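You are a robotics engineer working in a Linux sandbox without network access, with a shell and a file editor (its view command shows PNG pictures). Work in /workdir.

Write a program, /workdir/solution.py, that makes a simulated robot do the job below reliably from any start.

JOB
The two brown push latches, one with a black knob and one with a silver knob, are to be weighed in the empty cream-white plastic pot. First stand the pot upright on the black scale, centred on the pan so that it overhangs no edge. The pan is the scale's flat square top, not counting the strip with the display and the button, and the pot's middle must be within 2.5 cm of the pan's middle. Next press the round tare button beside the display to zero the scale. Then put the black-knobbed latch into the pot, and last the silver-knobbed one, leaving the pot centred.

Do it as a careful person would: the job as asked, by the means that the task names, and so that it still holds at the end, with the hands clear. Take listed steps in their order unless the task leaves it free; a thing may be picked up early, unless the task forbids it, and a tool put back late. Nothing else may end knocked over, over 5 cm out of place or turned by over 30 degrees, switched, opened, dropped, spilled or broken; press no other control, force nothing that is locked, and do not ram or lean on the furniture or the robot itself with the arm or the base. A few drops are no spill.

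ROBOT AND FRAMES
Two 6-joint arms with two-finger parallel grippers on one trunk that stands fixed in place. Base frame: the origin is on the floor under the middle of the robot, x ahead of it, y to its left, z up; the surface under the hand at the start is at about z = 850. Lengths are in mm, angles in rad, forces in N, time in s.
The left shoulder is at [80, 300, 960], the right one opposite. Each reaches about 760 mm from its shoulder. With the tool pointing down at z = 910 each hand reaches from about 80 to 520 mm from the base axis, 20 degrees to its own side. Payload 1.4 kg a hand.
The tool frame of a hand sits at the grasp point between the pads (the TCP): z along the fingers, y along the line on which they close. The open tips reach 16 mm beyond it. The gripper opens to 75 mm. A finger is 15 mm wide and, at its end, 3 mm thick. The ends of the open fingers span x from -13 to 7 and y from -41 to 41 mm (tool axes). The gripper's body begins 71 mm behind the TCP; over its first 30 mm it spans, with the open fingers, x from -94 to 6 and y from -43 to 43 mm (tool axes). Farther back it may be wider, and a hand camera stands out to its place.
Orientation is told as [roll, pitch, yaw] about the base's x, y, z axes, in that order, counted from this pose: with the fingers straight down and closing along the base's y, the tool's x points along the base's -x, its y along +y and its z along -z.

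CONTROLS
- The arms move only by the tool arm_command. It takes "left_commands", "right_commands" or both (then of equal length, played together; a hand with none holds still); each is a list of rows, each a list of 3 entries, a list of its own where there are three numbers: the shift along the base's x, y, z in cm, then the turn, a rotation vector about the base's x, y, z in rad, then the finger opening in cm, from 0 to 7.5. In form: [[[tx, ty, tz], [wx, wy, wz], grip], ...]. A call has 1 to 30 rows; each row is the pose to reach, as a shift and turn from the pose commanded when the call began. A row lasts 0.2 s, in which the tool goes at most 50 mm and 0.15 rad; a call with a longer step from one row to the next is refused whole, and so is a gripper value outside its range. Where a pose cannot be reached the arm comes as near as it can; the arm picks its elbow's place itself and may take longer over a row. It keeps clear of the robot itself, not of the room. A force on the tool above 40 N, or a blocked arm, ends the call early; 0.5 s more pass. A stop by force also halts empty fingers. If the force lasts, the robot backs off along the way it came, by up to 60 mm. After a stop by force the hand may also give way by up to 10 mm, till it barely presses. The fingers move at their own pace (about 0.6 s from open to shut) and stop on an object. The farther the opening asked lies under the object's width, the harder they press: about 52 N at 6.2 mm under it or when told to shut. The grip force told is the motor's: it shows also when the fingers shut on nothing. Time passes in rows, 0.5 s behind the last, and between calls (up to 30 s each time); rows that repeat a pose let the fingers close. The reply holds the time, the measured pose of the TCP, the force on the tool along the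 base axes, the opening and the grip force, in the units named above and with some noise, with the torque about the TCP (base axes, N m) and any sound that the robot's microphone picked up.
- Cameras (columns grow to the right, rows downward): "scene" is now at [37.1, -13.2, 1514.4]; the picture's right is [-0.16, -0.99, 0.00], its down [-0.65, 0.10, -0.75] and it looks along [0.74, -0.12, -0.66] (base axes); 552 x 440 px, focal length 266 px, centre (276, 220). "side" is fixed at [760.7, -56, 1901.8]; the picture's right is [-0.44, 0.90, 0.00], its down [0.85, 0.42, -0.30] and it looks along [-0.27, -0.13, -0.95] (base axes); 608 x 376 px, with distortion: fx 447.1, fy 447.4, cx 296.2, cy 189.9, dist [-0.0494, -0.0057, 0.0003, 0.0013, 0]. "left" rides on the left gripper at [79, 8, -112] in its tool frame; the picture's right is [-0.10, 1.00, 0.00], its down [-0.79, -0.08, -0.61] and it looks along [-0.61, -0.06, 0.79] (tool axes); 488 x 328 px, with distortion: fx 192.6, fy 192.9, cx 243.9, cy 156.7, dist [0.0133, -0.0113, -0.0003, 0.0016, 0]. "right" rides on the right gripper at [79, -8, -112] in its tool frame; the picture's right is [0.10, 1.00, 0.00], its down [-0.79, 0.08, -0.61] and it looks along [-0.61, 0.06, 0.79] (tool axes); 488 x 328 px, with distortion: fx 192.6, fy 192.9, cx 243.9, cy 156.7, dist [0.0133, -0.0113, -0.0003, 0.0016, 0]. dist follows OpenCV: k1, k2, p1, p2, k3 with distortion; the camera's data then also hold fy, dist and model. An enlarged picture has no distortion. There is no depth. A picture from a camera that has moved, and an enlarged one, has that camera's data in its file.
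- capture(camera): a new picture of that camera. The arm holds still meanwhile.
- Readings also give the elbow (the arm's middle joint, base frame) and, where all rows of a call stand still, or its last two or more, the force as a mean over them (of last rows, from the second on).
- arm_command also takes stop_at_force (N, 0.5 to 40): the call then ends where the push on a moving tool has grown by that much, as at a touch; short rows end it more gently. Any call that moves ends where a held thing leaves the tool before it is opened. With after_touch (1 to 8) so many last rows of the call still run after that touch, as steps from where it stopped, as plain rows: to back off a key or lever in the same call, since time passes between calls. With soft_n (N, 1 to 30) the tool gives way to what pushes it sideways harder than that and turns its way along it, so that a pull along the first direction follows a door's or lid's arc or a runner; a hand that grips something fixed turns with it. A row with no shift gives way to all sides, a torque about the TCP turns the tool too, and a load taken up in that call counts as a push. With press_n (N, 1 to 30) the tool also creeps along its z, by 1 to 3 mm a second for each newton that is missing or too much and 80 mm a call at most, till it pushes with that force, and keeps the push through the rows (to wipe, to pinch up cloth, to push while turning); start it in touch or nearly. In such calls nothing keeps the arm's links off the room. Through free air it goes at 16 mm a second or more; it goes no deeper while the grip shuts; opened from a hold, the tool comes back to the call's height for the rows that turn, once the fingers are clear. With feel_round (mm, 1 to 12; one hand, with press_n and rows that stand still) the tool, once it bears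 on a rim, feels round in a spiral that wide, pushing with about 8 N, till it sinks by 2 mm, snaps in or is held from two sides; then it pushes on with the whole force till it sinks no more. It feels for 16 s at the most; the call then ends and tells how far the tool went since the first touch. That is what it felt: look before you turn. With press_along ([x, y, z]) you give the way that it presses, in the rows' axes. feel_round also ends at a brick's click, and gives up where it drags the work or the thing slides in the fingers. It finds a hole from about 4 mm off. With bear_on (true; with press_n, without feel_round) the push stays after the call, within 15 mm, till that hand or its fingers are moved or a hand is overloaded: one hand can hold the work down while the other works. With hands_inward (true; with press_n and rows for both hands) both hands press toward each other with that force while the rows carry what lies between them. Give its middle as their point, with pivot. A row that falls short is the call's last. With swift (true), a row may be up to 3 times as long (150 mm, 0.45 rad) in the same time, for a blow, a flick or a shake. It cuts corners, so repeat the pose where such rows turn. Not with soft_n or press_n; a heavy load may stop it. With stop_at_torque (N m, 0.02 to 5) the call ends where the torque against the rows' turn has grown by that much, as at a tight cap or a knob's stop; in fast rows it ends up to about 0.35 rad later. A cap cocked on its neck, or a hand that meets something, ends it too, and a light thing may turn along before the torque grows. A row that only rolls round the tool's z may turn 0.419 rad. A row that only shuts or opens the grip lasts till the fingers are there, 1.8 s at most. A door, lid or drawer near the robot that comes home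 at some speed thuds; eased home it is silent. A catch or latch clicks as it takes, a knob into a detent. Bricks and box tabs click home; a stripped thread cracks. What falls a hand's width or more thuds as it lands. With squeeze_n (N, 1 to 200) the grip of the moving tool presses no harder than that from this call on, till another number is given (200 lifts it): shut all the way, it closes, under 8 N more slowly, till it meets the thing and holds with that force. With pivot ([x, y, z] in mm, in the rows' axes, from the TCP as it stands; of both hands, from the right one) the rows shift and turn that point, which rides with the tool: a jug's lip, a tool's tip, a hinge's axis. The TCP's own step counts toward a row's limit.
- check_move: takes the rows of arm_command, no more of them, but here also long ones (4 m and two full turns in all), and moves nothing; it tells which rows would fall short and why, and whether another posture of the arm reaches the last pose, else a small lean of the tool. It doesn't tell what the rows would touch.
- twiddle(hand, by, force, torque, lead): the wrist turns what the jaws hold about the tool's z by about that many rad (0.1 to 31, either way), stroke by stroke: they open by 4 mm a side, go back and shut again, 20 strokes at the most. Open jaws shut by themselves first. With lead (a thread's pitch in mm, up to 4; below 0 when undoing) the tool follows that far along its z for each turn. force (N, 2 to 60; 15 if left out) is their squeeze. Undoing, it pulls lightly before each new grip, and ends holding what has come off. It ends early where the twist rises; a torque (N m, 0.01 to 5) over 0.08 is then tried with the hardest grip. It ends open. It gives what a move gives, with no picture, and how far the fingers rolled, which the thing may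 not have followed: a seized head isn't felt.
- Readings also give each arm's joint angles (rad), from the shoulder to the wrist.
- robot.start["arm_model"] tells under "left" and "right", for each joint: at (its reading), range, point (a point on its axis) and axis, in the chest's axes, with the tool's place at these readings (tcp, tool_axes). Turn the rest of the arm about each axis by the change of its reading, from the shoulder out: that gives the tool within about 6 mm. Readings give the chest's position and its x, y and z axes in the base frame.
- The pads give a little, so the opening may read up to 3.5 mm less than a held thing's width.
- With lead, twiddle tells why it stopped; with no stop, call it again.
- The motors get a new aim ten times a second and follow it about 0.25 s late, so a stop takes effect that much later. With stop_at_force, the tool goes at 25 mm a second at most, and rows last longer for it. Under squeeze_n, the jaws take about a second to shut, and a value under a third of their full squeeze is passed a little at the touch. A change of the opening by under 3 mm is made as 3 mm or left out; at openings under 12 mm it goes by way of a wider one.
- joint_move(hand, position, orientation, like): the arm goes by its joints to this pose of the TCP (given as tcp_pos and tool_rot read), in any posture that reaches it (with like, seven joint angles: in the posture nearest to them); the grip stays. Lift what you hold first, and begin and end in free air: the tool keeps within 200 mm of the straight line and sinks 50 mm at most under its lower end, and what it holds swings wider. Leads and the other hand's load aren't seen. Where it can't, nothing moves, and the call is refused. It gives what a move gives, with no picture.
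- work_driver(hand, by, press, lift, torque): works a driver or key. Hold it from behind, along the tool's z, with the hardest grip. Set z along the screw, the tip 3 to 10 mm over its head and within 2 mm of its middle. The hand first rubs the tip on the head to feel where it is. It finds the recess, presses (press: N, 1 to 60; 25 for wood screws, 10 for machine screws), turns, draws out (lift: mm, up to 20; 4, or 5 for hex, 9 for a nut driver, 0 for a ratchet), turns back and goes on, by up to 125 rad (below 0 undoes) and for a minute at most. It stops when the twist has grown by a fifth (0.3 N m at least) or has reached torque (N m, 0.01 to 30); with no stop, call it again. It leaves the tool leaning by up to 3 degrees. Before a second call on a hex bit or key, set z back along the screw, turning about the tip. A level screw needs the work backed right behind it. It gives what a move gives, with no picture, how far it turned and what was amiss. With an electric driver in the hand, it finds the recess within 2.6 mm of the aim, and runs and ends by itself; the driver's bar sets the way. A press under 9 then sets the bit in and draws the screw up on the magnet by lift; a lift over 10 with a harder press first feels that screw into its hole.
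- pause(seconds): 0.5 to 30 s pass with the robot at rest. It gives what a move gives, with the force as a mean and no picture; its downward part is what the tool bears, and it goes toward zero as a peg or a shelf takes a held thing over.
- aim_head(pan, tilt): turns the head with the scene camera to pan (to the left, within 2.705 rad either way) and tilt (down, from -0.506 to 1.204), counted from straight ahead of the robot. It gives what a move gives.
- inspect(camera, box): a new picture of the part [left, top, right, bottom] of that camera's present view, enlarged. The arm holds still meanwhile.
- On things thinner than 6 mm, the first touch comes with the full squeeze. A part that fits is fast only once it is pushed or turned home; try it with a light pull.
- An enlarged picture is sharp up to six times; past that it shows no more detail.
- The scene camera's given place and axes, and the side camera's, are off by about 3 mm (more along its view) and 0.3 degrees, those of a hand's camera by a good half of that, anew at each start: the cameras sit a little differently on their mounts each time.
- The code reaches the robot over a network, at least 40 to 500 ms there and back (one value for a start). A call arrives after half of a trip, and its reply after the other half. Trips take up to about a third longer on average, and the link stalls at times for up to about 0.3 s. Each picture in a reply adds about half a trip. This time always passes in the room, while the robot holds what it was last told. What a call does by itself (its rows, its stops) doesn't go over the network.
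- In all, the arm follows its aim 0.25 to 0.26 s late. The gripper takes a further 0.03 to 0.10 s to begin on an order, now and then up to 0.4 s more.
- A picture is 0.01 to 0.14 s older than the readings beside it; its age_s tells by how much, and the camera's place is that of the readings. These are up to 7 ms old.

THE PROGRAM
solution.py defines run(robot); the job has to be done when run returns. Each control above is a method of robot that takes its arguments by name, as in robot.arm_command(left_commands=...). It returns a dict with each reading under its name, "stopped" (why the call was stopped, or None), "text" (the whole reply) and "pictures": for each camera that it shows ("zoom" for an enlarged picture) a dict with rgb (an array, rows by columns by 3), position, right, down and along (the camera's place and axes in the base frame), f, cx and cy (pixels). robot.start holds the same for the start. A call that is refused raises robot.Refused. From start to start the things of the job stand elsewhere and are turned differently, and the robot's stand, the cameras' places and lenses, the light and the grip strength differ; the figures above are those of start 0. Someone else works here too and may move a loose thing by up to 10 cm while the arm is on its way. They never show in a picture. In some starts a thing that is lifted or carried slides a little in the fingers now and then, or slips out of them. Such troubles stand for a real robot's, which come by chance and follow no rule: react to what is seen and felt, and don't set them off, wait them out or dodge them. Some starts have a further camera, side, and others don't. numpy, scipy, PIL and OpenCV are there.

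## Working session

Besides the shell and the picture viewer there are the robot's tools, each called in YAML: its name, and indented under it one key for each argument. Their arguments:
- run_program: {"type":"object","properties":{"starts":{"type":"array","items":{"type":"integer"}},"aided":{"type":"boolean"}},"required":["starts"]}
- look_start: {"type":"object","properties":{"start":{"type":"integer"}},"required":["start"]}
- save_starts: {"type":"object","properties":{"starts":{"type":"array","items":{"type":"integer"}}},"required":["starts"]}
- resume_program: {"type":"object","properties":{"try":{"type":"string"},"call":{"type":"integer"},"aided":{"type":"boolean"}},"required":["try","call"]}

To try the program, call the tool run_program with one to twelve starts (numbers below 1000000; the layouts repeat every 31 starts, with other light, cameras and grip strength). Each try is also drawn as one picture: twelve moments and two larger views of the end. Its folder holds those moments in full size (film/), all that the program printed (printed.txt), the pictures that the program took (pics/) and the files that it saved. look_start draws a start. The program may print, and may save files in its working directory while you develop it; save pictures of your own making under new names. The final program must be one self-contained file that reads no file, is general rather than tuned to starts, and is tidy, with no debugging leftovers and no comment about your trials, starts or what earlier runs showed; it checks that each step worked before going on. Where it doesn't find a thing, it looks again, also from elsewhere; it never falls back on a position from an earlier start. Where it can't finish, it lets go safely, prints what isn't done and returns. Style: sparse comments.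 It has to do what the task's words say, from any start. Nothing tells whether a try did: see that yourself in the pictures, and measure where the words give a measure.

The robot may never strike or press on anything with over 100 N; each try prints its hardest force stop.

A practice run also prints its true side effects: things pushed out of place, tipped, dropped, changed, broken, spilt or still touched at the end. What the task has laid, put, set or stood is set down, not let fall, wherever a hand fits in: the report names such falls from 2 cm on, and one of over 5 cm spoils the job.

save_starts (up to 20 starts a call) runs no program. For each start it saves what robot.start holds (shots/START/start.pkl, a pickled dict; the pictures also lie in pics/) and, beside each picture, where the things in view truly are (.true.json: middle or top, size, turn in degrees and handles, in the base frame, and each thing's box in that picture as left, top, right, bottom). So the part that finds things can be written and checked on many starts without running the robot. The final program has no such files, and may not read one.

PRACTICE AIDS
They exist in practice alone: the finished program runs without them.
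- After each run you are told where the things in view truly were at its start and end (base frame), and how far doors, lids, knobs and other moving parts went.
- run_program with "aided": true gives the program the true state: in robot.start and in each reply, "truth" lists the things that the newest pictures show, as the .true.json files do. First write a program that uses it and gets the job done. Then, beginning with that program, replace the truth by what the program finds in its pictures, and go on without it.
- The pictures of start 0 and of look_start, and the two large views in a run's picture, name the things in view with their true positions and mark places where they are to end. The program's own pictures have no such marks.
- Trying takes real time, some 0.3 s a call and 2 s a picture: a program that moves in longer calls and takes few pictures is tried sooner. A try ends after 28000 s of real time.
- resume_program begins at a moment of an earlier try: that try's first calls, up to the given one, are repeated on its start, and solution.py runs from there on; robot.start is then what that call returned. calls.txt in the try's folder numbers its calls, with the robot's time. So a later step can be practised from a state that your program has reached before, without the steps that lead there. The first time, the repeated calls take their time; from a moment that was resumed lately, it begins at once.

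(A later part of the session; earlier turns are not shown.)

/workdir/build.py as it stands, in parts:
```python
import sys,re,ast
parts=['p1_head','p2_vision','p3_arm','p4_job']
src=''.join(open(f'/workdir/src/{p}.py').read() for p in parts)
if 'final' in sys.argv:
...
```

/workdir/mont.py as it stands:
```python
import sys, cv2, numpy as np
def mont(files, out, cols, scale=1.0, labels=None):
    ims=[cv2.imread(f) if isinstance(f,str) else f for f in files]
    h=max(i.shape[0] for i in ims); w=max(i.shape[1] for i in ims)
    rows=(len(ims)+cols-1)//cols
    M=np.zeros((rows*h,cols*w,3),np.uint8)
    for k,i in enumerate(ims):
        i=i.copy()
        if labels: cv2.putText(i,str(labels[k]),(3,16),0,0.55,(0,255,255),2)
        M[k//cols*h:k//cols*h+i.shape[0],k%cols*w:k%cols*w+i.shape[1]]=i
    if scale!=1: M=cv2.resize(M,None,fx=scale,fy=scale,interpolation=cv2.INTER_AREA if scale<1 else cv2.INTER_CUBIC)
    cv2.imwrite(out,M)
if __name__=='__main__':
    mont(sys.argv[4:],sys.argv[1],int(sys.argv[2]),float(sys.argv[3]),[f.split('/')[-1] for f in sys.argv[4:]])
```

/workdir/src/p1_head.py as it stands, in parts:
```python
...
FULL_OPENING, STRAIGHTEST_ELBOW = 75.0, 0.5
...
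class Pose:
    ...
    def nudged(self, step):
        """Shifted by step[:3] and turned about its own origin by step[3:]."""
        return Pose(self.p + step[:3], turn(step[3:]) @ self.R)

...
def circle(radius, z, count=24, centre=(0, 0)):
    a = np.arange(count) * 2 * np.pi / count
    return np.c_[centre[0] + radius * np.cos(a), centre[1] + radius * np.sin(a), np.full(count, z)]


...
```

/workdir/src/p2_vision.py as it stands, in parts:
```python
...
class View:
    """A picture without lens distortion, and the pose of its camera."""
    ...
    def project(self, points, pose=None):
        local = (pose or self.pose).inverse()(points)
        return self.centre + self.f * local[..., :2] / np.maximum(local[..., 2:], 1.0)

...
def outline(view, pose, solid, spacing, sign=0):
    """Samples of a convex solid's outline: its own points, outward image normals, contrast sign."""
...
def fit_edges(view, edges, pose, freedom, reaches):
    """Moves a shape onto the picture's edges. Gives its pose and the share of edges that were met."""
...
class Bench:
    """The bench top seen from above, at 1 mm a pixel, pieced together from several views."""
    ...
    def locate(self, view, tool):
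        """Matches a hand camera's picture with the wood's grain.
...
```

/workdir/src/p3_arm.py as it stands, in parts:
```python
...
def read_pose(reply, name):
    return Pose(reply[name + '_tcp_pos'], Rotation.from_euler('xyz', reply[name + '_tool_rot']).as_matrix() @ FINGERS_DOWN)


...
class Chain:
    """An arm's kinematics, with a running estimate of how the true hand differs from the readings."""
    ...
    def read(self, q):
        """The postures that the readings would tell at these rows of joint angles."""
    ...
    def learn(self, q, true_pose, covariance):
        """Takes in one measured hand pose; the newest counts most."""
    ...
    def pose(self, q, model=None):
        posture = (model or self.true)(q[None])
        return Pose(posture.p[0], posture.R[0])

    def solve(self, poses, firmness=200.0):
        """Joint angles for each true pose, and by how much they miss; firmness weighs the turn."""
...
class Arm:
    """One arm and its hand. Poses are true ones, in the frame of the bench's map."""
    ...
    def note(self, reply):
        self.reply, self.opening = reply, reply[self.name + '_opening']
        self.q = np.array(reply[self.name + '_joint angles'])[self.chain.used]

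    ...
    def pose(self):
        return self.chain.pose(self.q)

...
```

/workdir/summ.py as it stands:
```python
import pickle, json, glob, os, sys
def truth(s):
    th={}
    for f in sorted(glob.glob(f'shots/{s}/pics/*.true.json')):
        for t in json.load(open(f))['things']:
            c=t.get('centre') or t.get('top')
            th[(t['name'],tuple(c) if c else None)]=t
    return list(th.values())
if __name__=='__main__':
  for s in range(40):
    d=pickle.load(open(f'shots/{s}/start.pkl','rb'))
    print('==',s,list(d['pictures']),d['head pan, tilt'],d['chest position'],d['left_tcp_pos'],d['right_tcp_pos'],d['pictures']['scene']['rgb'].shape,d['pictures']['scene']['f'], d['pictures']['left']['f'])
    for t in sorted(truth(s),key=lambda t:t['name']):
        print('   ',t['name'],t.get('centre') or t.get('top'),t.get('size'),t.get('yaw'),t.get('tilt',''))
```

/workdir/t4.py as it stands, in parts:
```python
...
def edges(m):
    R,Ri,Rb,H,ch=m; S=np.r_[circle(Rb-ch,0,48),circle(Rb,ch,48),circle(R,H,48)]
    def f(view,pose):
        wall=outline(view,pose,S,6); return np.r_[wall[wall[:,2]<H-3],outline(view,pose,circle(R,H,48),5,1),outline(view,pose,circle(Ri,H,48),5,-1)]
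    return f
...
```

View /workdir/v/a.png

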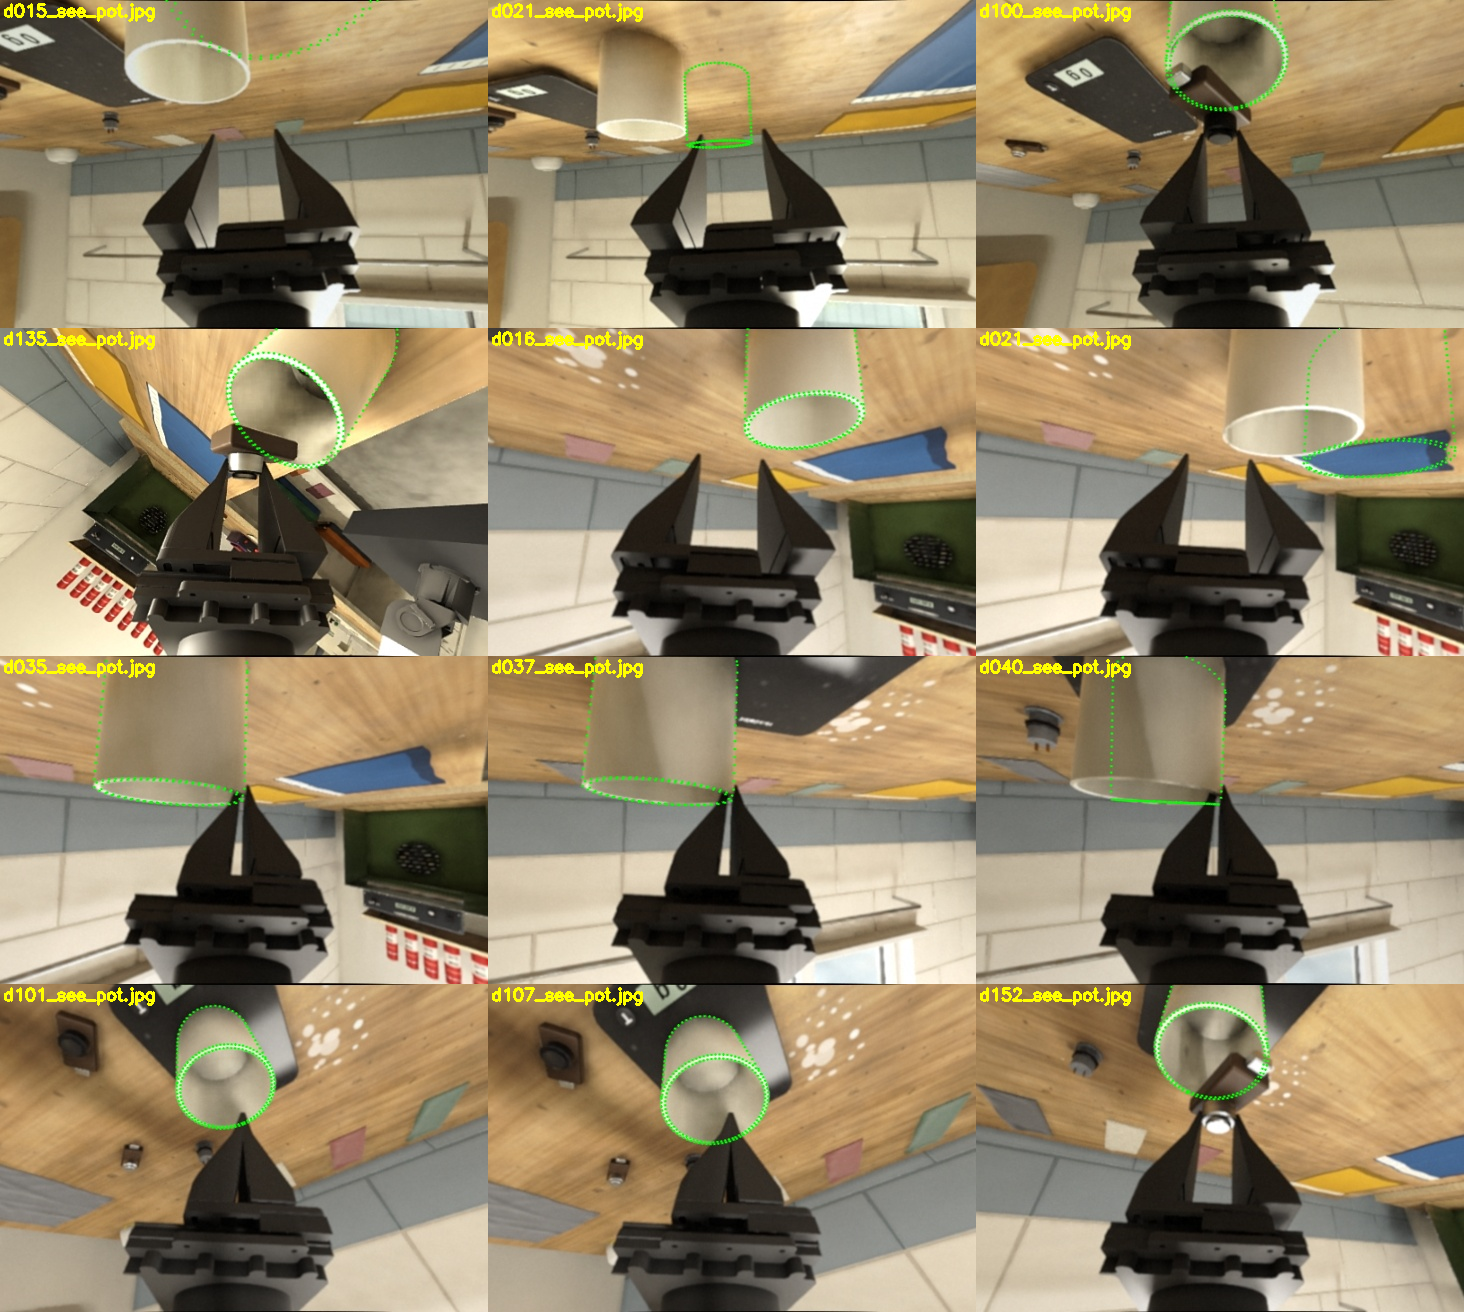

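```bash
cd /workdir
cat > dev.py <<'E'
import pickle,time,sys,glob
exec(''.join(open(f'/workdir/src/{p}.py').read() for p in ['p1_head','p2_vision','p3_arm','p4_job']))
from summ import truth
from mont import mont
np.set_printoptions(suppress=True,linewidth=220,precision=1)
def DBG(*a): pass
def img(view): return np.uint8(np.clip(view.rgb-6,0,255))[...,::-1].copy()
def draw(view,edges,pose,im=None,col=(0,255,0)):
    im=img(view) if im is None else im
    for u in view.project(pose(edges(view,pose)[:,:3])): cv2.circle(im,tuple(np.int32(np.clip(u,-999,999)*16)),10,col,-1,cv2.LINE_AA,4)
    return im
def load(r): return pickle.load(open(f'/workdir/runs/{r}/log.pkl','rb'))
E
cat > t6.py <<'E'
from dev import *
for r,h,lo,hi in(('007_start4','left',76,110),('007_start4','right',54,70),('007_start4','right',116,145)):
    st,L=load(r); C=Chain(st,h); cmd=read_pose(st,h); prev=None; C.low-=0.2; C.high+=0.2; STRAIGHTEST_ELBOW=0.1
    for k,(n,kw,o) in enumerate(L):
        if n=='arm_command' and h+'_commands' in kw:
            row=kw[h+'_commands'][-1]; cmd=cmd.nudged(np.r_[np.array(row[0])*10,row[1]])
            qc=C.solve([cmd])[0][0]; q=np.array(o[h+'_joint angles'])[C.used]
            if lo<=k<=hi and prev is not None: print(k+1,'dcmd',(1000*(qc-prev[0])).round().astype(int),'\tdq',(1000*(q-prev[1])).round().astype(int),'\tlag',(1000*(qc-q)).round().astype(int),'\tcart',(cmd.p-o[h+'_tcp_pos']).round(),'q3 %.2f'%q[2])
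            prev=qc,q
    print()
E
python t6.py
```

```text
78 dcmd [1604  948 -907 -414  278  298] 	dq [1597  934 -903 -398  262  292] 	lag [ 0 12 -4 -5  7  0] 	cart [ 2. -1. -4.] q3 0.68
79 dcmd [ 333  195 -180  -97   57   59] 	dq [ 331  210 -216  -80   59   56] 	lag [  2  -3  32 -22   5   3] 	cart [-0. -1. -7.] q3 0.47
81 dcmd [  0  -1 110 -94  18   9] 	dq [   2  -14  143 -114   16    7] 	lag [ 0 10 -1 -2  7  5] 	cart [ 0.  0. -5.] q3 0.61
82 dcmd [ -2 -10  16  -9   1   1] 	dq [ -2   0  17 -10   2   1] 	lag [-1  0 -2 -2  6  4] 	cart [2. 1. 1.] q3 0.63
83 dcmd [  0 -10  -2   1  -1   0] 	dq [  0   1 -21  14   0   2] 	lag [ -1 -11  17 -15   5   2] 	cart [1. 1. 3.] q3 0.61
84 dcmd [  0 -11  19 -13  -1  -3] 	dq [ -2 -22  63 -49   0  -2] 	lag [  0   0 -28  21   5   1] 	cart [1. 0. 8.] q3 0.67
85 dcmd [  2  13 -48  38  -1   0] 	dq [  2   5 -56  44   0  -1] 	lag [  0   8 -20  16   4   2] 	cart [0. 1. 1.] q3 0.61
87 dcmd [  1 -23 110 -85   7   4] 	dq [  0  -5  84 -62   5   1] 	lag [  0 -10   6  -7   6   5] 	cart [ 1. -0.  4.] q3 0.70
88 dcmd [  1 -15  20 -20   2   3] 	dq [  0  -6  23 -20   4   4] 	lag [  1 -19   3  -7   3   4] 	cart [ 1. -1. 11.] q3 0.72
89 dcmd [ 1 -9 -4  0 -2 -1] 	dq [  2 -14   3  -7   0   0] 	lag [  0 -13  -4   0   1   3] 	cart [ 0. -1.  9.] q3 0.72
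90 dcmd [-1  4 -5  6 -2 -1] 	dq [-2  2 -3  3  0  0] 	lag [  0 -11  -5   4  -2   2] 	cart [ 0. -1.  8.] q3 0.72
91 dcmd [ 1  2 -2  4 -2 -1] 	dq [ 2 -2 -7 10 -2  0] 	lag [-1 -7  0 -3 -2  2] 	cart [ 1. -1.  5.] q3 0.71
92 dcmd [  -1    7  100 -104    0   -2] 	dq [   0   -1   96 -106    0    0] 	lag [-2  1  4  0 -2  0] 	cart [-0.  1. -3.] q3 0.81
93 dcmd [-1  9  1  4  0 -2] 	dq [-2  7 -2  4  0  0] 	lag [-2  4  7 -1 -2 -2] 	cart [-1.  2. -6.] q3 0.81
94 dcmd [ 1  2  3  0  0 -2] 	dq [ 0  0  7 -2  0  0] 	lag [-1  6  3  1 -2 -3] 	cart [-1.  2. -6.] q3 0.81
95 dcmd [0 0 0 0 0 0] 	dq [  2   7 -16  15   0  -2] 	lag [ -3  -1  19 -14  -2  -1] 	cart [ 0.  2. -6.] q3 0.80
96 dcmd [ -1 -12 -74  80   0   1] 	dq [ -2   0 -50  69   0   0] 	lag [ -2 -13  -4  -3  -2   0] 	cart [ 2. -1.  9.] q3 0.75
98 dcmd [-605 -810  541  546 -342 -297] 	dq [-602 -812  536  535 -337 -290] 	lag [ -5 -10   1   8  -8  -7] 	cart [-2.  2.  3.] q3 1.28
99 dcmd [  -2  -39  212 -156    0  -13] 	dq [  -3  -38  206 -136   -3  -17] 	lag [ -4 -12   7 -12  -5  -3] 	cart [1. 1. 3.] q3 1.49
101 dcmd [-19  21  41 -75  -5  -9] 	dq [-16   5  41 -73  -4  -7] 	lag [ -7   4   7 -15  -6  -5] 	cart [ 2.  1. -3.] q3 1.53
102 dcmd [-3 17 -1 -2 -1 -2] 	dq [-4 12  6 -7  0 -2] 	lag [-6  9  0 -9 -7 -5] 	cart [ 3.  1. -3.] q3 1.54
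104 dcmd [   1   42  283 -323   -2   -3] 	dq [  -1   42  279 -319   -3   -7] 	lag [ -4   9   4 -13  -6  -2] 	cart [ 1.  0. -4.] q3 1.82
105 dcmd [ 2 -3  8 -5  1  4] 	dq [ 0  0  7 -6  0  0] 	lag [ -2   6   5 -12  -4   2] 	cart [ 1. -0. -4.] q3 1.82
107 dcmd [0 0 0 0 0 0] 	dq [ 0  0  0 -5  1  2] 	lag [-2  6  5 -7 -5  0] 	cart [-1.  0. -4.] q3 1.82
108 dcmd [   0  -41 -316  362   -1    2] 	dq [   0  -26 -302  347   -5   -2] 	lag [-2 -9 -9  8 -1  4] 	cart [-0.  0.  6.] q3 1.52
109 dcmd [-1311  -286    38   372    -6   -39] 	dq [-1308  -288    31   376    -2   -33] 	lag [-6 -7 -2  4 -5 -2] 	cart [-2. -1.  2.] q3 1.55

55 dcmd [1649  888 -711   59   36   86] 	dq [1646  868 -705   65   24   83] 	lag [ 2  8  0 -2  7  3] 	cart [-0.  0. -4.] q3 0.85
57 dcmd [  9   8 109 -98  20  26] 	dq [  9   1 110 -99  20  21] 	lag [ 2 15 -1 -2  7  8] 	cart [-1. -0. -6.] q3 0.96
58 dcmd [ 0  6  1 -1  0  5] 	dq [ 1  4  5 -4  5  9] 	lag [ 1 17 -5  1  3  4] 	cart [-0.  0. -6.] q3 0.97
60 dcmd [  1   0  43 -45  -2  -4] 	dq [  0  10  23 -31  -2   2] 	lag [  2   7  16 -13   2  -1] 	cart [-2. -0. -7.] q3 0.99
61 dcmd [  1 -10  21 -15   0  -6] 	dq [  0  -1  24 -13   0  -4] 	lag [  3  -2  13 -15   2  -3] 	cart [-0.  1. -2.] q3 1.01
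62 dcmd [  1 -10  -2  -2   0  -2] 	dq [  2   0   5 -10   0  -1] 	lag [  2 -12   6  -7   1  -4] 	cart [1. 1. 3.] q3 1.02
63 dcmd [-1 -9 -8  8  0 -1] 	dq [ 0 -4  0  2  0 -2] 	lag [  1 -17  -2  -1   1  -3] 	cart [1. 1. 8.] q3 1.02
64 dcmd [-1 -5 -8  6  0  1] 	dq [-2 -7 -1  1  0  0] 	lag [  2 -15  -9   4   0  -2] 	cart [1. 1. 9.] q3 1.02
65 dcmd [  1   2  44 -46   0   1] 	dq [  0  -3  33 -38   0   0] 	lag [  2 -10   2  -4   0  -1] 	cart [0. 1. 4.] q3 1.05
68 dcmd [  -1   18 -189  181   -2    2] 	dq [   0    1 -171  166    0    0] 	lag [  2   7 -16  11  -2   0] 	cart [-0.  1.  1.] q3 0.88
69 dcmd [-1646  -893   720   -40   -35   -79] 	dq [-1645  -874   689   -21   -33   -79] 	lag [  1 -13  15  -8  -4   0] 	cart [-1.  2. -1.] q3 1.57

117 dcmd [ 1064   342   309 -1119   201   217] 	dq [ 1064   318   318 -1119   192   215] 	lag [ 1 11  6 -8  5  2] 	cart [-1. -1. -6.] q3 1.89
119 dcmd [ -8  48  52 -85   4  -4] 	dq [ -5  47  54 -82   5   0] 	lag [ -2  12   4 -11   4  -2] 	cart [-0. -2. -6.] q3 1.94
120 dcmd [-3 -1  0 -3 -1 -4] 	dq [-2  1  0  0 -2 -2] 	lag [ -3  11   5 -14   4  -3] 	cart [ 0. -2. -4.] q3 1.94
121 dcmd [-1 -2  0 -3  1 -2] 	dq [0 2 0 0 0 0] 	lag [ -4   7   5 -18   5  -5] 	cart [ 1. -3. -3.] q3 1.94
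122 dcmd [-1 -4  0 -3  1 -2] 	dq [ -1   0   2 -14   2  -5] 	lag [-4  3  3 -7  4 -2] 	cart [-0. -3. -2.] q3 1.94
123 dcmd [ 0 -4 -2 11 -1  3] 	dq [0 0 1 0 0 4] 	lag [-4  0  0  4  3 -2] 	cart [-1. -3. -1.] q3 1.94
125 dcmd [  2  12  27 -39   8  -2] 	dq [  0   0  26 -35   5  -2] 	lag [-2 11  1 -1  5 -2] 	cart [-1. -2. -5.] q3 1.97
126 dcmd [ 2 12  1 -4  3  0] 	dq [ 0 12  0 -2  0 -2] 	lag [ 0 11  2 -3  8  1] 	cart [-0. -2. -4.] q3 1.97
127 dcmd [  2  48  48 -97   3   2] 	dq [  0  46  48 -90   0   0] 	lag [  2  13   2 -10  10   3] 	cart [-1. -1. -6.] q3 2.02
128 dcmd [ 2  1  1 -8  3  2] 	dq [  1   3   1 -12   0   4] 	lag [ 3 12  2 -6 13  1] 	cart [-1. -1. -5.] q3 2.02
129 dcmd [0 0 0 0 0 0] 	dq [0 0 0 0 7 0] 	lag [ 3 12  2 -6  6  1] 	cart [-1.  0. -5.] q3 2.02
130 dcmd [  1 -51 -46  99  -4  -2] 	dq [  2 -24 -29  89   0   0] 	lag [  2 -15 -15   4   2   0] 	cart [ 5.  1. 11.] q3 1.99
132 dcmd [  898   560 -1475   844  -305 -1084] 	dq [  899   569 -1548   891  -300 -1076] 	lag [  0 -23  58 -43  -3  -9] 	cart [ 1.  2. -1.] q3 0.44
133 dcmd [ 65 -11   0  -3 -21 -78] 	dq [  66   73 -173   89  -19  -78] 	lag [  -1 -107  231 -135   -5   -8] 	cart [ 1.  2. -1.] q3 0.27
134 dcmd [15 68  0 34 33  1] 	dq [ 11   7 199 -64  21  -2] 	lag [  3 -46  32 -37   7  -5] 	cart [ 1.  2. 22.] q3 0.47
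136 dcmd [ -2 -12   0 -39  10   5] 	dq [  0 -33   1 -49  10   0] 	lag [  1 -26  31 -28   7   0] 	cart [0. 1. 9.] q3 0.47
137 dcmd [-2 19  0 12  0  6] 	dq [-2 -2 21 -4  2  5] 	lag [  1  -5  10 -12   5   1] 	cart [1. 1. 2.] q3 0.49
138 dcmd [ 0 11  0  3 -3  1] 	dq [  0  -2  34 -17   0   0] 	lag [  1   8 -24   8   2   2] 	cart [0. 1. 4.] q3 0.52
139 dcmd [ 0 -3  0 -1 -3  1] 	dq [  2  14 -51  30   0   0] 	lag [  0 -10  27 -23   0   3] 	cart [ 0.  1. -1.] q3 0.47
140 dcmd [-2  7  0  0 -2  1] 	dq [ -2  -7  58 -33   0   2] 	lag [  0   4 -31  10  -3   2] 	cart [0. 2. 8.] q3 0.53
142 dcmd [ -2 -13   0   0  -3  -3] 	dq [ -2   7 -55  31  -2   0] 	lag [  0 -15  24 -22  -4  -1] 	cart [0. 1. 4.] q3 0.48
143 dcmd [ 0  6  0  2 -1 -3] 	dq [  2  -1  34 -16  -3  -2] 	lag [ -2  -8 -10  -3  -2  -2] 	cart [ 2.  0. 10.] q3 0.51
144 dcmd [-2 -9  0 -2  2 -1] 	dq [ -4  -2 -27  11  -2   0] 	lag [  0 -14  17 -17   2  -3] 	cart [1. 0. 6.] q3 0.48
145 dcmd [ 2  6  0  3  4 -1] 	dq [ 2  3 -1  7  2 -1] 	lag [  0 -11  18 -20   4  -2] 	cart [2. 1. 3.] q3 0.48
146 dcmd [ 0  4  0 -3  2  0] 	dq [ 0 -1 15 -9  0  0] 	lag [  0  -7   3 -15   6  -2] 	cart [2. 1. 5.] q3 0.50
```

```bash
cd /workdir; cat >> dev.py <<'E'
def replay(r):
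    """gives {call number: (View, arm name, tool pose)} for all pictures, and the first bench"""
    st,L=load(r)
    class Rb: start=st
    A={h:Arm(Rb,h) for h in('left','right')}; V={}; B=None; zs=[]
    for k,(n,kw,o) in enumerate(L):
        if n=='arm_command':
            for h in A:
                if h+'_commands' in kw: A[h].note(o)
        if n=='inspect' or (n=='capture' and kw['camera']=='scene'):
            v=View(list(o['pictures'].values())[0]); V[k+1]=(v,None,None); zs.append(v)
            if len(zs)==4: B=Bench(zs)
        elif n=='capture':
            a=A[kw['camera']]; v=View(o['pictures'][a.name],a.pose@a.mount); f=B.locate(v,a.pose)
            if f: a.chain.learn(a.q,a.pose.nudged(f[0]),f[1]); v.pose=a.pose@a.mount
            V[k+1]=(v,a.name,a.pose)
    return V,B
E
cat > t7.py <<'E'
from dev import *
import dev
V4,B4=replay('007_start4'); V16,B16=replay('007_start16'); pickle.dump((V4,V16),open('v/r7.pkl','wb'))
E
python t7.py; cat > t8.py <<'E'
from dev import *
import dev
V4,V16=pickle.load(open('v/r7.pkl','rb'))
G=[(V4,[11,15,21,100,103],[449,198,850]),(V16,[11,16,21],[437,193,850]),(V16,[51,101,107,152,158],[510,-122,868])]
def edges(m):
    R,Ri,Rb,H,ch=m; S=np.r_[circle(Rb-ch,0,48),circle(Rb,ch,48),circle(R,H,48)]
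    def f(view,pose):
        wall=outline(view,pose,S,6); return np.r_[wall[wall[:,2]<H-3],outline(view,pose,circle(R,H,48),5,1),outline(view,pose,circle(Ri,H,48),5,-1)]
    return f
for m in([48,45,48,100,0],[49,46,49,100,0],[49,46,47,100,1],[49,46,48,97,1],[50,47,48,100,1],[49,46,48,103,1]):
  print(m); ims=[]
  for V,ks,p in G:
    o=''
    for k in ks:
        v=V[k][0]; P,met=fit_edges(v,edges(m),Pose(p),[8,8,8,.002,.002,0],(10,6,4,3,2,1.5)); o+=' %s %.2f'%(P.p-p,met); ims.append(draw(v,edges(m),P))
    print('  ',o)
  if m==[49,46,47,100,1]: mont(ims[:12],'v/a.png',4,0.75)
E
python t8.py
```

```text
[48, 45, 48, 100, 0]
    [-6.6 -2.1  8.7] 0.85 [-3.1  2.1  1.6] 0.80 [-4.3  3.2  2.5] 0.65 [-3.6  2.4  3.5] 0.72 [-2.9  2.7  2.6] 0.79
    [-7.1 -2.3 10.8] 0.95 [  3.4  12.7 -23.8] 0.13 [-1.8 -0.6  1.4] 0.78
    [-9.8  2.5 12.7] 0.92 [0.1 0.4 4. ] 0.89 [-0.2  0.2  4.2] 0.87 [-2.2 -1.8  5.4] 0.75 [-1.5 -0.8  4.4] 0.85
[49, 46, 49, 100, 0]
    [ 5.7  4.1 -6. ] 0.94 [ 0.2  0.6 -0.2] 0.78 [-1.6  1.4  1.5] 0.64 [-0.9  1.7  0.9] 0.72 [-0.8  1.9  0.4] 0.79
    [ 5.5  3.9 -4.3] 0.98 [  5.6  15.8 -17.2] 0.12 [0.  2.  0.3] 0.73
    [ 5.4 -1.2 -2.5] 0.93 [ 2.1 -0.3  0.8] 0.90 [ 1.6 -0.5  1.3] 0.87 [ 0.1 -0.9  2.5] 0.74 [0.5 0.3 2.1] 0.84
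[49, 46, 47, 100, 1]
    [-1.   0.8  0.1] 0.89 [-1.   1.3  0.4] 0.77 [-5.2  3.2  2.2] 0.60 [-2.   1.6  1.5] 0.71 [-1.6  1.9  0.6] 0.78
    [-0.4  1.2  1.1] 0.90 [  4.7  14.2 -16.6] 0.12 [-1.2  0.2  1.3] 0.73
    [-1.4  0.7  3.2] 0.92 [-0.5  0.8  1.8] 0.93 [-0.9  0.6  2.1] 0.91 [-1.5 -1.   3.4] 0.73 [-2.  -0.9  2.3] 0.82
[49, 46, 48, 97, 1]
    [-1.9  0.5  3.9] 0.98 [-0.5  1.   3.1] 0.77 [-2.9  1.9  4.8] 0.65 [-1.8  1.7  4.3] 0.71 [-1.4  1.9  3.5] 0.79
    [-1.3  0.5  5. ] 0.99 [  5.9  16.1 -28.4] 0.13 [-0.6  0.9  4. ] 0.74
    [-2.6  0.8  7.2] 1.00 [-0.1  0.6  4.4] 0.95 [-0.4  0.4  4.8] 0.90 [-0.3 -0.9  6. ] 0.75 [-0.4 -0.1  5.2] 0.83
[50, 47, 48, 100, 1]
    [ 5.5  4.2 -9.3] 0.94 [ 1.9 -0.2 -1.3] 0.77 [ 0.3 -0.6  0.7] 0.63 [ 0.6  0.7 -1.2] 0.72 [ 0.6  1.1 -1.6] 0.79
    [ 5.9  4.4 -8.3] 0.95 [  6.9  17.3 -20. ] 0.10 [0.6 2.9 0.2] 0.77
    [ 6.  -1.  -5.7] 0.96 [ 1.2  0.1 -1.4] 0.95 [ 0.6 -0.2 -0.8] 0.91 [ 0.9 -0.   0.6] 0.74 [-0.1  0.1 -0.1] 0.81
[49, 46, 48, 103, 1]
    [ 0.1  1.2 -3.9] 0.89 [-0.5  0.9 -2.9] 0.77 [-1.6  1.1 -1.4] 0.63 [-1.6  1.7 -2. ] 0.69 [-1.5  2.  -2.4] 0.80
    [-0.8  0.8 -1.5] 0.96 [ 5.5 15.4 -0.3] 0.13 [-0.6  1.  -2.1] 0.73
    [-1.4  0.4  0.1] 0.93 [ 1.3  0.2 -1.8] 0.90 [ 0.7  0.  -1.4] 0.90 [-0.4 -0.9  0.1] 0.75 [-0.4 -0.1 -0.7] 0.83
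```

View /workdir/v/a.png

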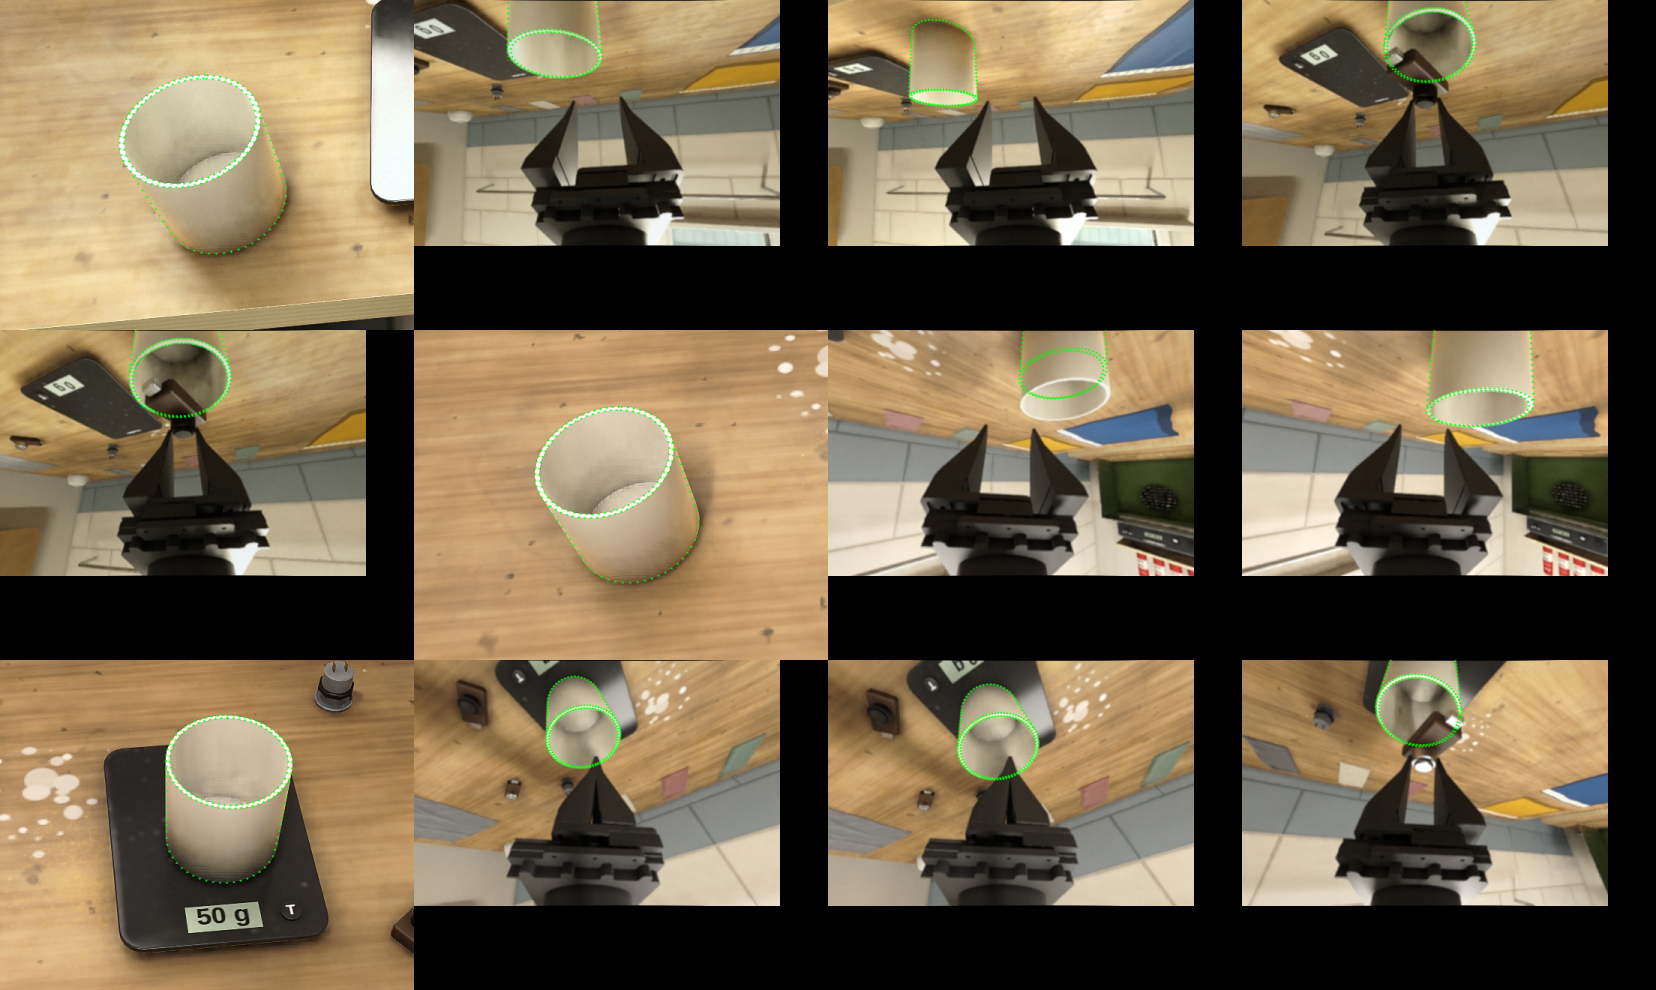

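```bash
cd /workdir; grep " fix " runs/007_start16/notes.txt | cut -c1-170; cat >> t8.py <<'E'
print()
for m in([49,46,48,100,3],[49,46,48,100,5],[49,46,49,100,5],[49.3,46.2,48,100,3],[49.3,46.2,48.5,100,5]):
  R=[(fit_edges(V[k][0],edges(m),Pose(p),[8,8,8,.002,.002,0],(10,6,4,3,2,1.5)),p) for V,ks,p in G for k in ks if k!=16]
  print(m,np.array([r[0].p[2]-p[2] for r,p in R]),np.round(np.mean([r[1] for r,p in R]),3))
E
python t8.py | tail -5; python mont.py v/a.png 3 1 runs/007_start16/d*see_latch.jpg runs/007_start4/d*see_latch.jpg runs/007_start*/d*held.jpg
```

```text
16 fix [ 452.1  147.5 1018.4] pitch 46 head 36 ydir 126/-0 none
21 fix [ 459.2  166.2 1002. ] pitch 50 head 34 ydir 126/-2 [  1.  -15.4 -17.1] [-1.   4.6 -1. ] sd [0.5 0.7 0.4]
35 fix [422.1 216.  972.4] pitch 48 head 39 ydir 126/3 [-1.1  0.6 -0.7] [-0.   0.1  0.2] sd [0.5 0.7 0.5]
37 fix [ 535.5 -162.6  971.3] pitch 47 head 16 ydir 103/4 [ 3.3 -0.2  5. ] [ 0.7 -0.2  0.2] sd [0.6 1.4 0.4]
40 fix [520.5 -70.8 982.1] pitch 48 head 17 ydir 103/4 [ 1.  -2.8  1.5] [ 0.2 -0.  -0.1] sd [0.7 1.6 0.8]
56 fix [ 425.3 -167.9  939.3] pitch 40 head 42 ydir 132/0 [-0.8 -2.3  0.3] [ 0.   0.1 -0.3] sd [0.3 0.6 0.3]
61 fix [ 426.  -171.6  905.8] pitch 40 head 43 ydir 133/0 [ 0.6  0.3 -0.1] [ 0.1 -0.1  0.2] sd [0.2 0.4 0.2]
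68 fix [ 429.4 -170.8  888.1] pitch 40 head 42 ydir 133/-0 [-0.  -0.9 -0.4] [ 0.1  0.  -0.1] sd [0.1 0.4 0.2]
81 fix [ 409.4 -275.4  949.7] pitch 14 head -77 ydir -173/-1 [-1.2 -2.7 -0.5] [ 0.2 -0.3 -0.6] sd [0.4 0.5 0.6]
83 fix [ 411.3 -274.5  919.8] pitch 16 head -82 ydir -173/-0 [ 0.6 -0.7 -0.2] [ 0.  -0.2 -0.1] sd [0.3 0.4 0.5]
97 fix [ 409.3 -259.7  898.7] pitch 14 head -94 ydir -169/4 [ 0.7  2.  -0.2] [ 0.1 -0.1  0.4] sd [0.3 0.4 0.4]
101 fix [ 492.4 -111.4 1036.7] pitch 18 head 16 ydir 59/13 [2.3 0.1 2. ] [-0.2 -0.2 -0.2] sd [0.9 1.2 0.6]
107 fix [ 497.8 -111.1 1017.8] pitch 15 head 20 ydir 58/12 [ 1.8  0.1 -0.8] [ 0.1 -0.1  0. ] sd [0.7 1.  0.5]
118 fix [ 505.5 -107.8  946.3] pitch 17 head 22 ydir 62/13 [ 1.7 -1.3  1.3] [-0.1  0.1 -0.2] sd [0.3 0.7 0.4]
129 fix [ 609.8 -394.7  948. ] pitch 28 head -24 ydir 64/1 [ 0.2 -0.1  3.6] [ 0.5 -0.2  0.2] sd [0.3 0.6 0.4]
135 fix [ 610.7 -394.1  911.2] pitch 24 head -28 ydir 64/-1 [-2.3 -2.2 -1.3] [ 0.2 -0.  -0.2] sd [0.2 0.4 0.3]
149 fix [ 609.6 -395.1  905.1] pitch 24 head -28 ydir 64/-1 [1.8 1.7 2.3] [-0.  -0.2  0.2] sd [0.2 0.4 0.3]
152 fix [ 505.5 -114.9 1041.3] pitch 26 head 22 ydir 113/-0 [-2.1  2.7  0.8] [-0.3  0.4  0.1] sd [0.8 1.1 0.5]
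158 fix [ 515.1 -121.5 1014.2] pitch 24 head 22 ydir 112/0 [ 1.3 -1.1 -0.2] [ 0.   0.  -0.3] sd [0.5 0.9 0.4]
165 fix [ 515.7 -121.6  994.3] pitch 24 head 22 ydir 112/-0 [ 0.5 -0.3  0.6] [ 0. -0.  0.] sd [0.4 0.8 0.3]
[49, 46, 48, 100, 3] [-0.1  0.1  1.6  1.2  0.5  1.1  0.9  3.1  1.5  1.8  2.9  2.2] 0.838
[49, 46, 48, 100, 5] [1.9 0.1 1.9 1.2 0.5 2.9 1.  5.2 1.5 1.9 2.9 2.1] 0.843
[49, 46, 49, 100, 5] [-0.8 -0.2  1.5  0.9  0.5  0.4  0.3  2.6  1.2  1.6  2.5  2.1] 0.836
[49.3, 46.2, 48, 100, 3] [-1.9 -0.3  1.5  0.5  0.1 -0.8  0.7  1.4  0.8  1.3  2.3  1.7] 0.84
[49.3, 46.2, 48.5, 100, 5] [-1.3 -0.5  1.5  0.3 -0.  -0.2  0.4  2.1  0.6  1.1  2.1  1.6] 0.841
```

View /workdir/v/a.png

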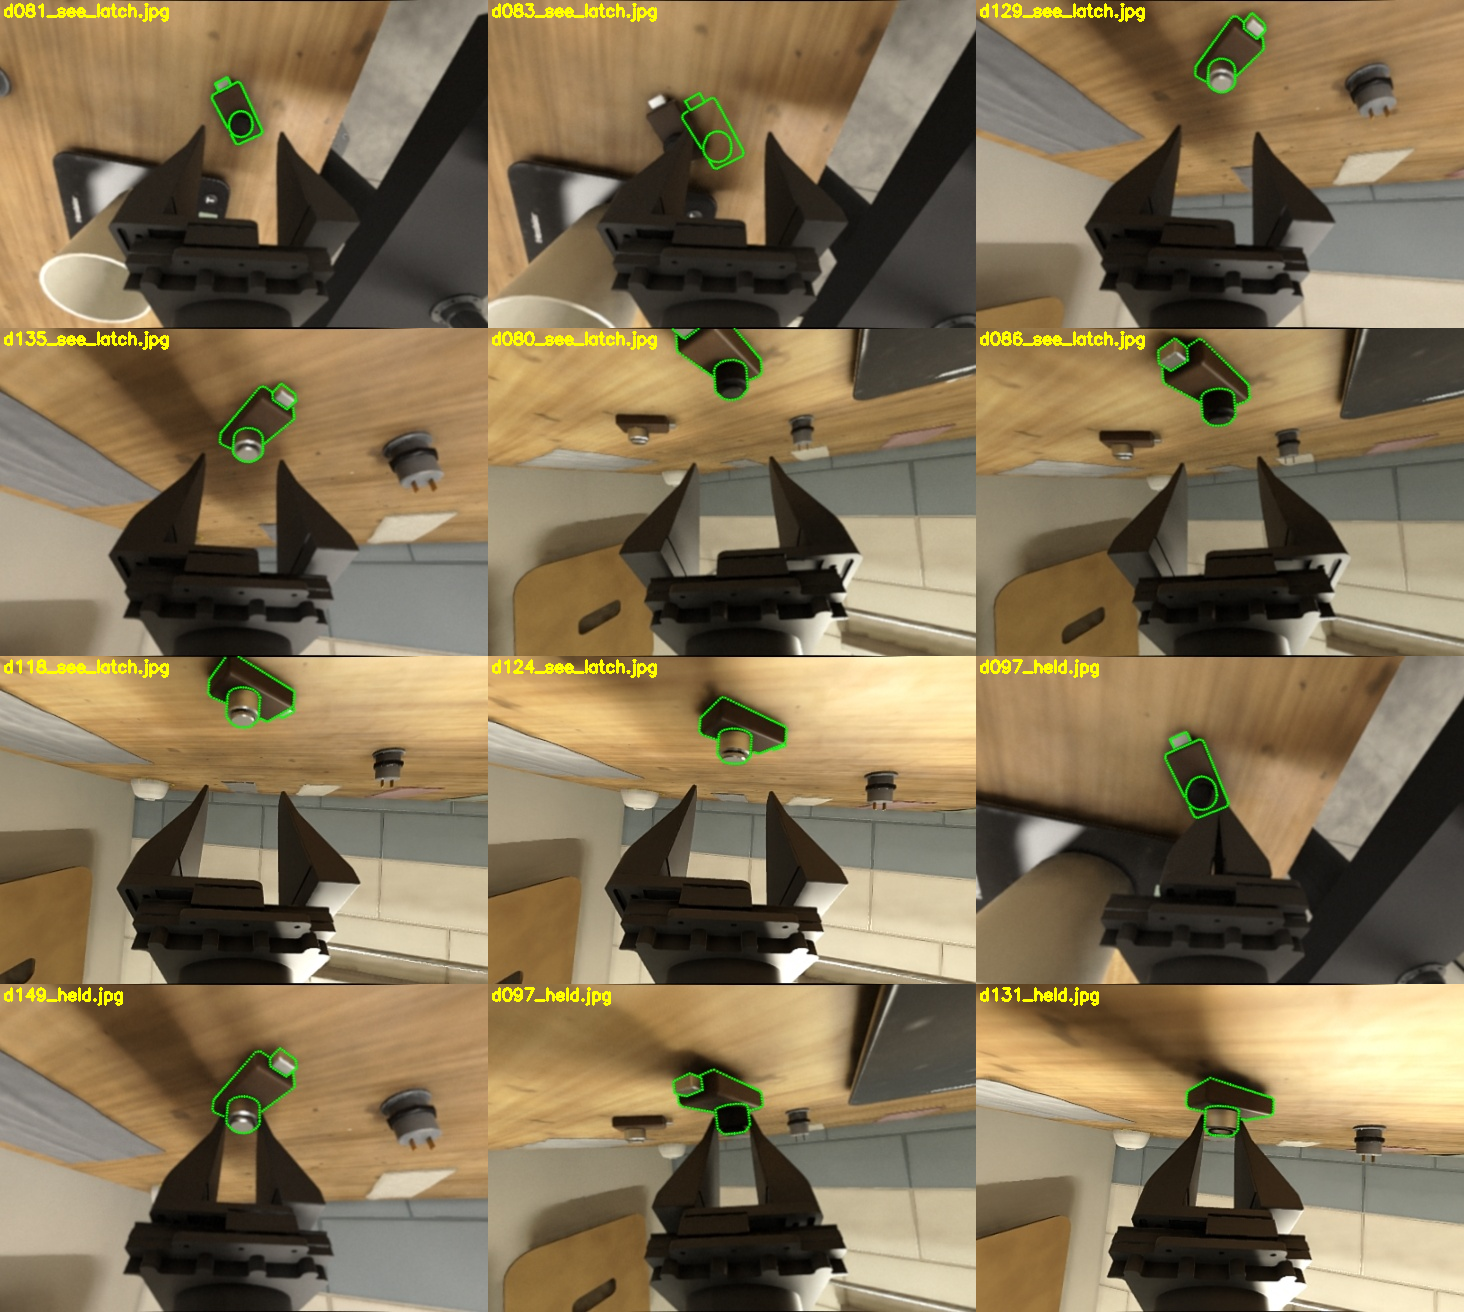

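```bash
cd /workdir
python mont.py v/a.png 4 0.7 runs/007_start16/d*display.jpg runs/007_start4/d*display.jpg runs/007_start*/d*button.jpg; sed -n '/tare plan/,/^7[0-9] scale/p' runs/007_start16/notes.txt | cut -c1-150
```

```text
54 tare plan right 1.46 [ 426.3 -171.1  886.5] pitch 40 head 43 ydir 133/0
   55 t80 r n17 d[ 232.   402.4 -130.9] g0 -> [430.8, -158.6, 945.8] op 0.0 gf 4 F[0. 0. 2.] 
56 fix [ 425.3 -167.9  939.3] pitch 40 head 42 ydir 132/0 [-0.8 -2.3  0.3] [ 0.   0.1 -0.3] sd [0.3 0.6 0.3]
56 button [ 517.1 -111.8  850. ] rot[-0. -0. -0.]
   57 t82 r n4 d[  2.3  -1.  -33.1] g0 -> [432.7, -159.0, 912.6] op 0.0 gf 4 F[-1.  1.  2.] 
   58 t83 r n2 d[ 0.6 -0.6  1. ] g0 -> [432.6, -159.1, 912.1] op 0.0 gf 4 F[-1.  0.  2.] 
   59 t84 r n2 d[ 0.7 -0.6  1.7] g0 -> [432.4, -160.2, 911.1] op 0.0 gf 4 F[-6. -2. -0.] 
   60 t85 r n2 d[0.9 1.  2. ] g0 -> [433.0, -159.9, 912.5] op 0.0 gf 4 F[-4. -1. -2.] 
61 fix [ 426.  -171.6  905.8] pitch 40 head 43 ydir 133/0 [ 0.6  0.3 -0.1] [ 0.1 -0.1  0.2] sd [0.2 0.4 0.2]
61 button [ 517.1 -111.8  850. ] rot[-0. -0. -0.]
   62 t87 r n2 d[ -0.2   0.2 -11.2] g0 -> [435.6, -159.5, 905.5] op 0.0 gf 4 F[-3. -0.  3.] 
   63 t88 r n2 d[-2.6  0.3 -3.8] g0 -> [432.6, -159.3, 900.9] op 0.0 gf 4 F[ 0. -1.  2.] 
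   64 t89 r n2 d[ 1.  -0.8  1.3] g0 -> [432.8, -159.8, 900.8] op 0.0 gf 4 F[ 1. -1.  1.] 
   65 t90 r n2 d[ 0.8 -0.6  1.3] g0 -> [433.2, -160.8, 900.6] op 0.0 gf 4 F[-2. -1.  2.] 
   66 t91 r n2 d[-0.2  1.1  1.2] g0 -> [433.1, -160.6, 900.8] op 0.0 gf 4 F[-1. -1. -1.] 
   67 t93 r n6 d[ -0.2   0.6 -12.2] g0 -> [435.6, -159.7, 894.5] op 0.0 gf 4 F[-0.  0.  3.] heard: click
68 fix [ 429.4 -170.8  888.1] pitch 40 head 42 ydir 133/-0 [-0.  -0.9 -0.4] [ 0.1  0.  -0.1] sd [0.1 0.4 0.2]
69 display arr
   70 t95 r n5 d[-3.4  0.1 38.3] g0 -> [428.6, -160.9, 920.3] op 0.0 gf 4 F[ 2.  1. -0.] 
   71 t100 r n17 d[-230.5 -400.7  142.5] g0 -> [202.9, -559.4, 1066.2] op 0.0 gf 4 F[ 0.  0. -2.] 
75 scale [ 517.1 -111.8  850. ] rot[-0. -0. -0.] 0.78
```

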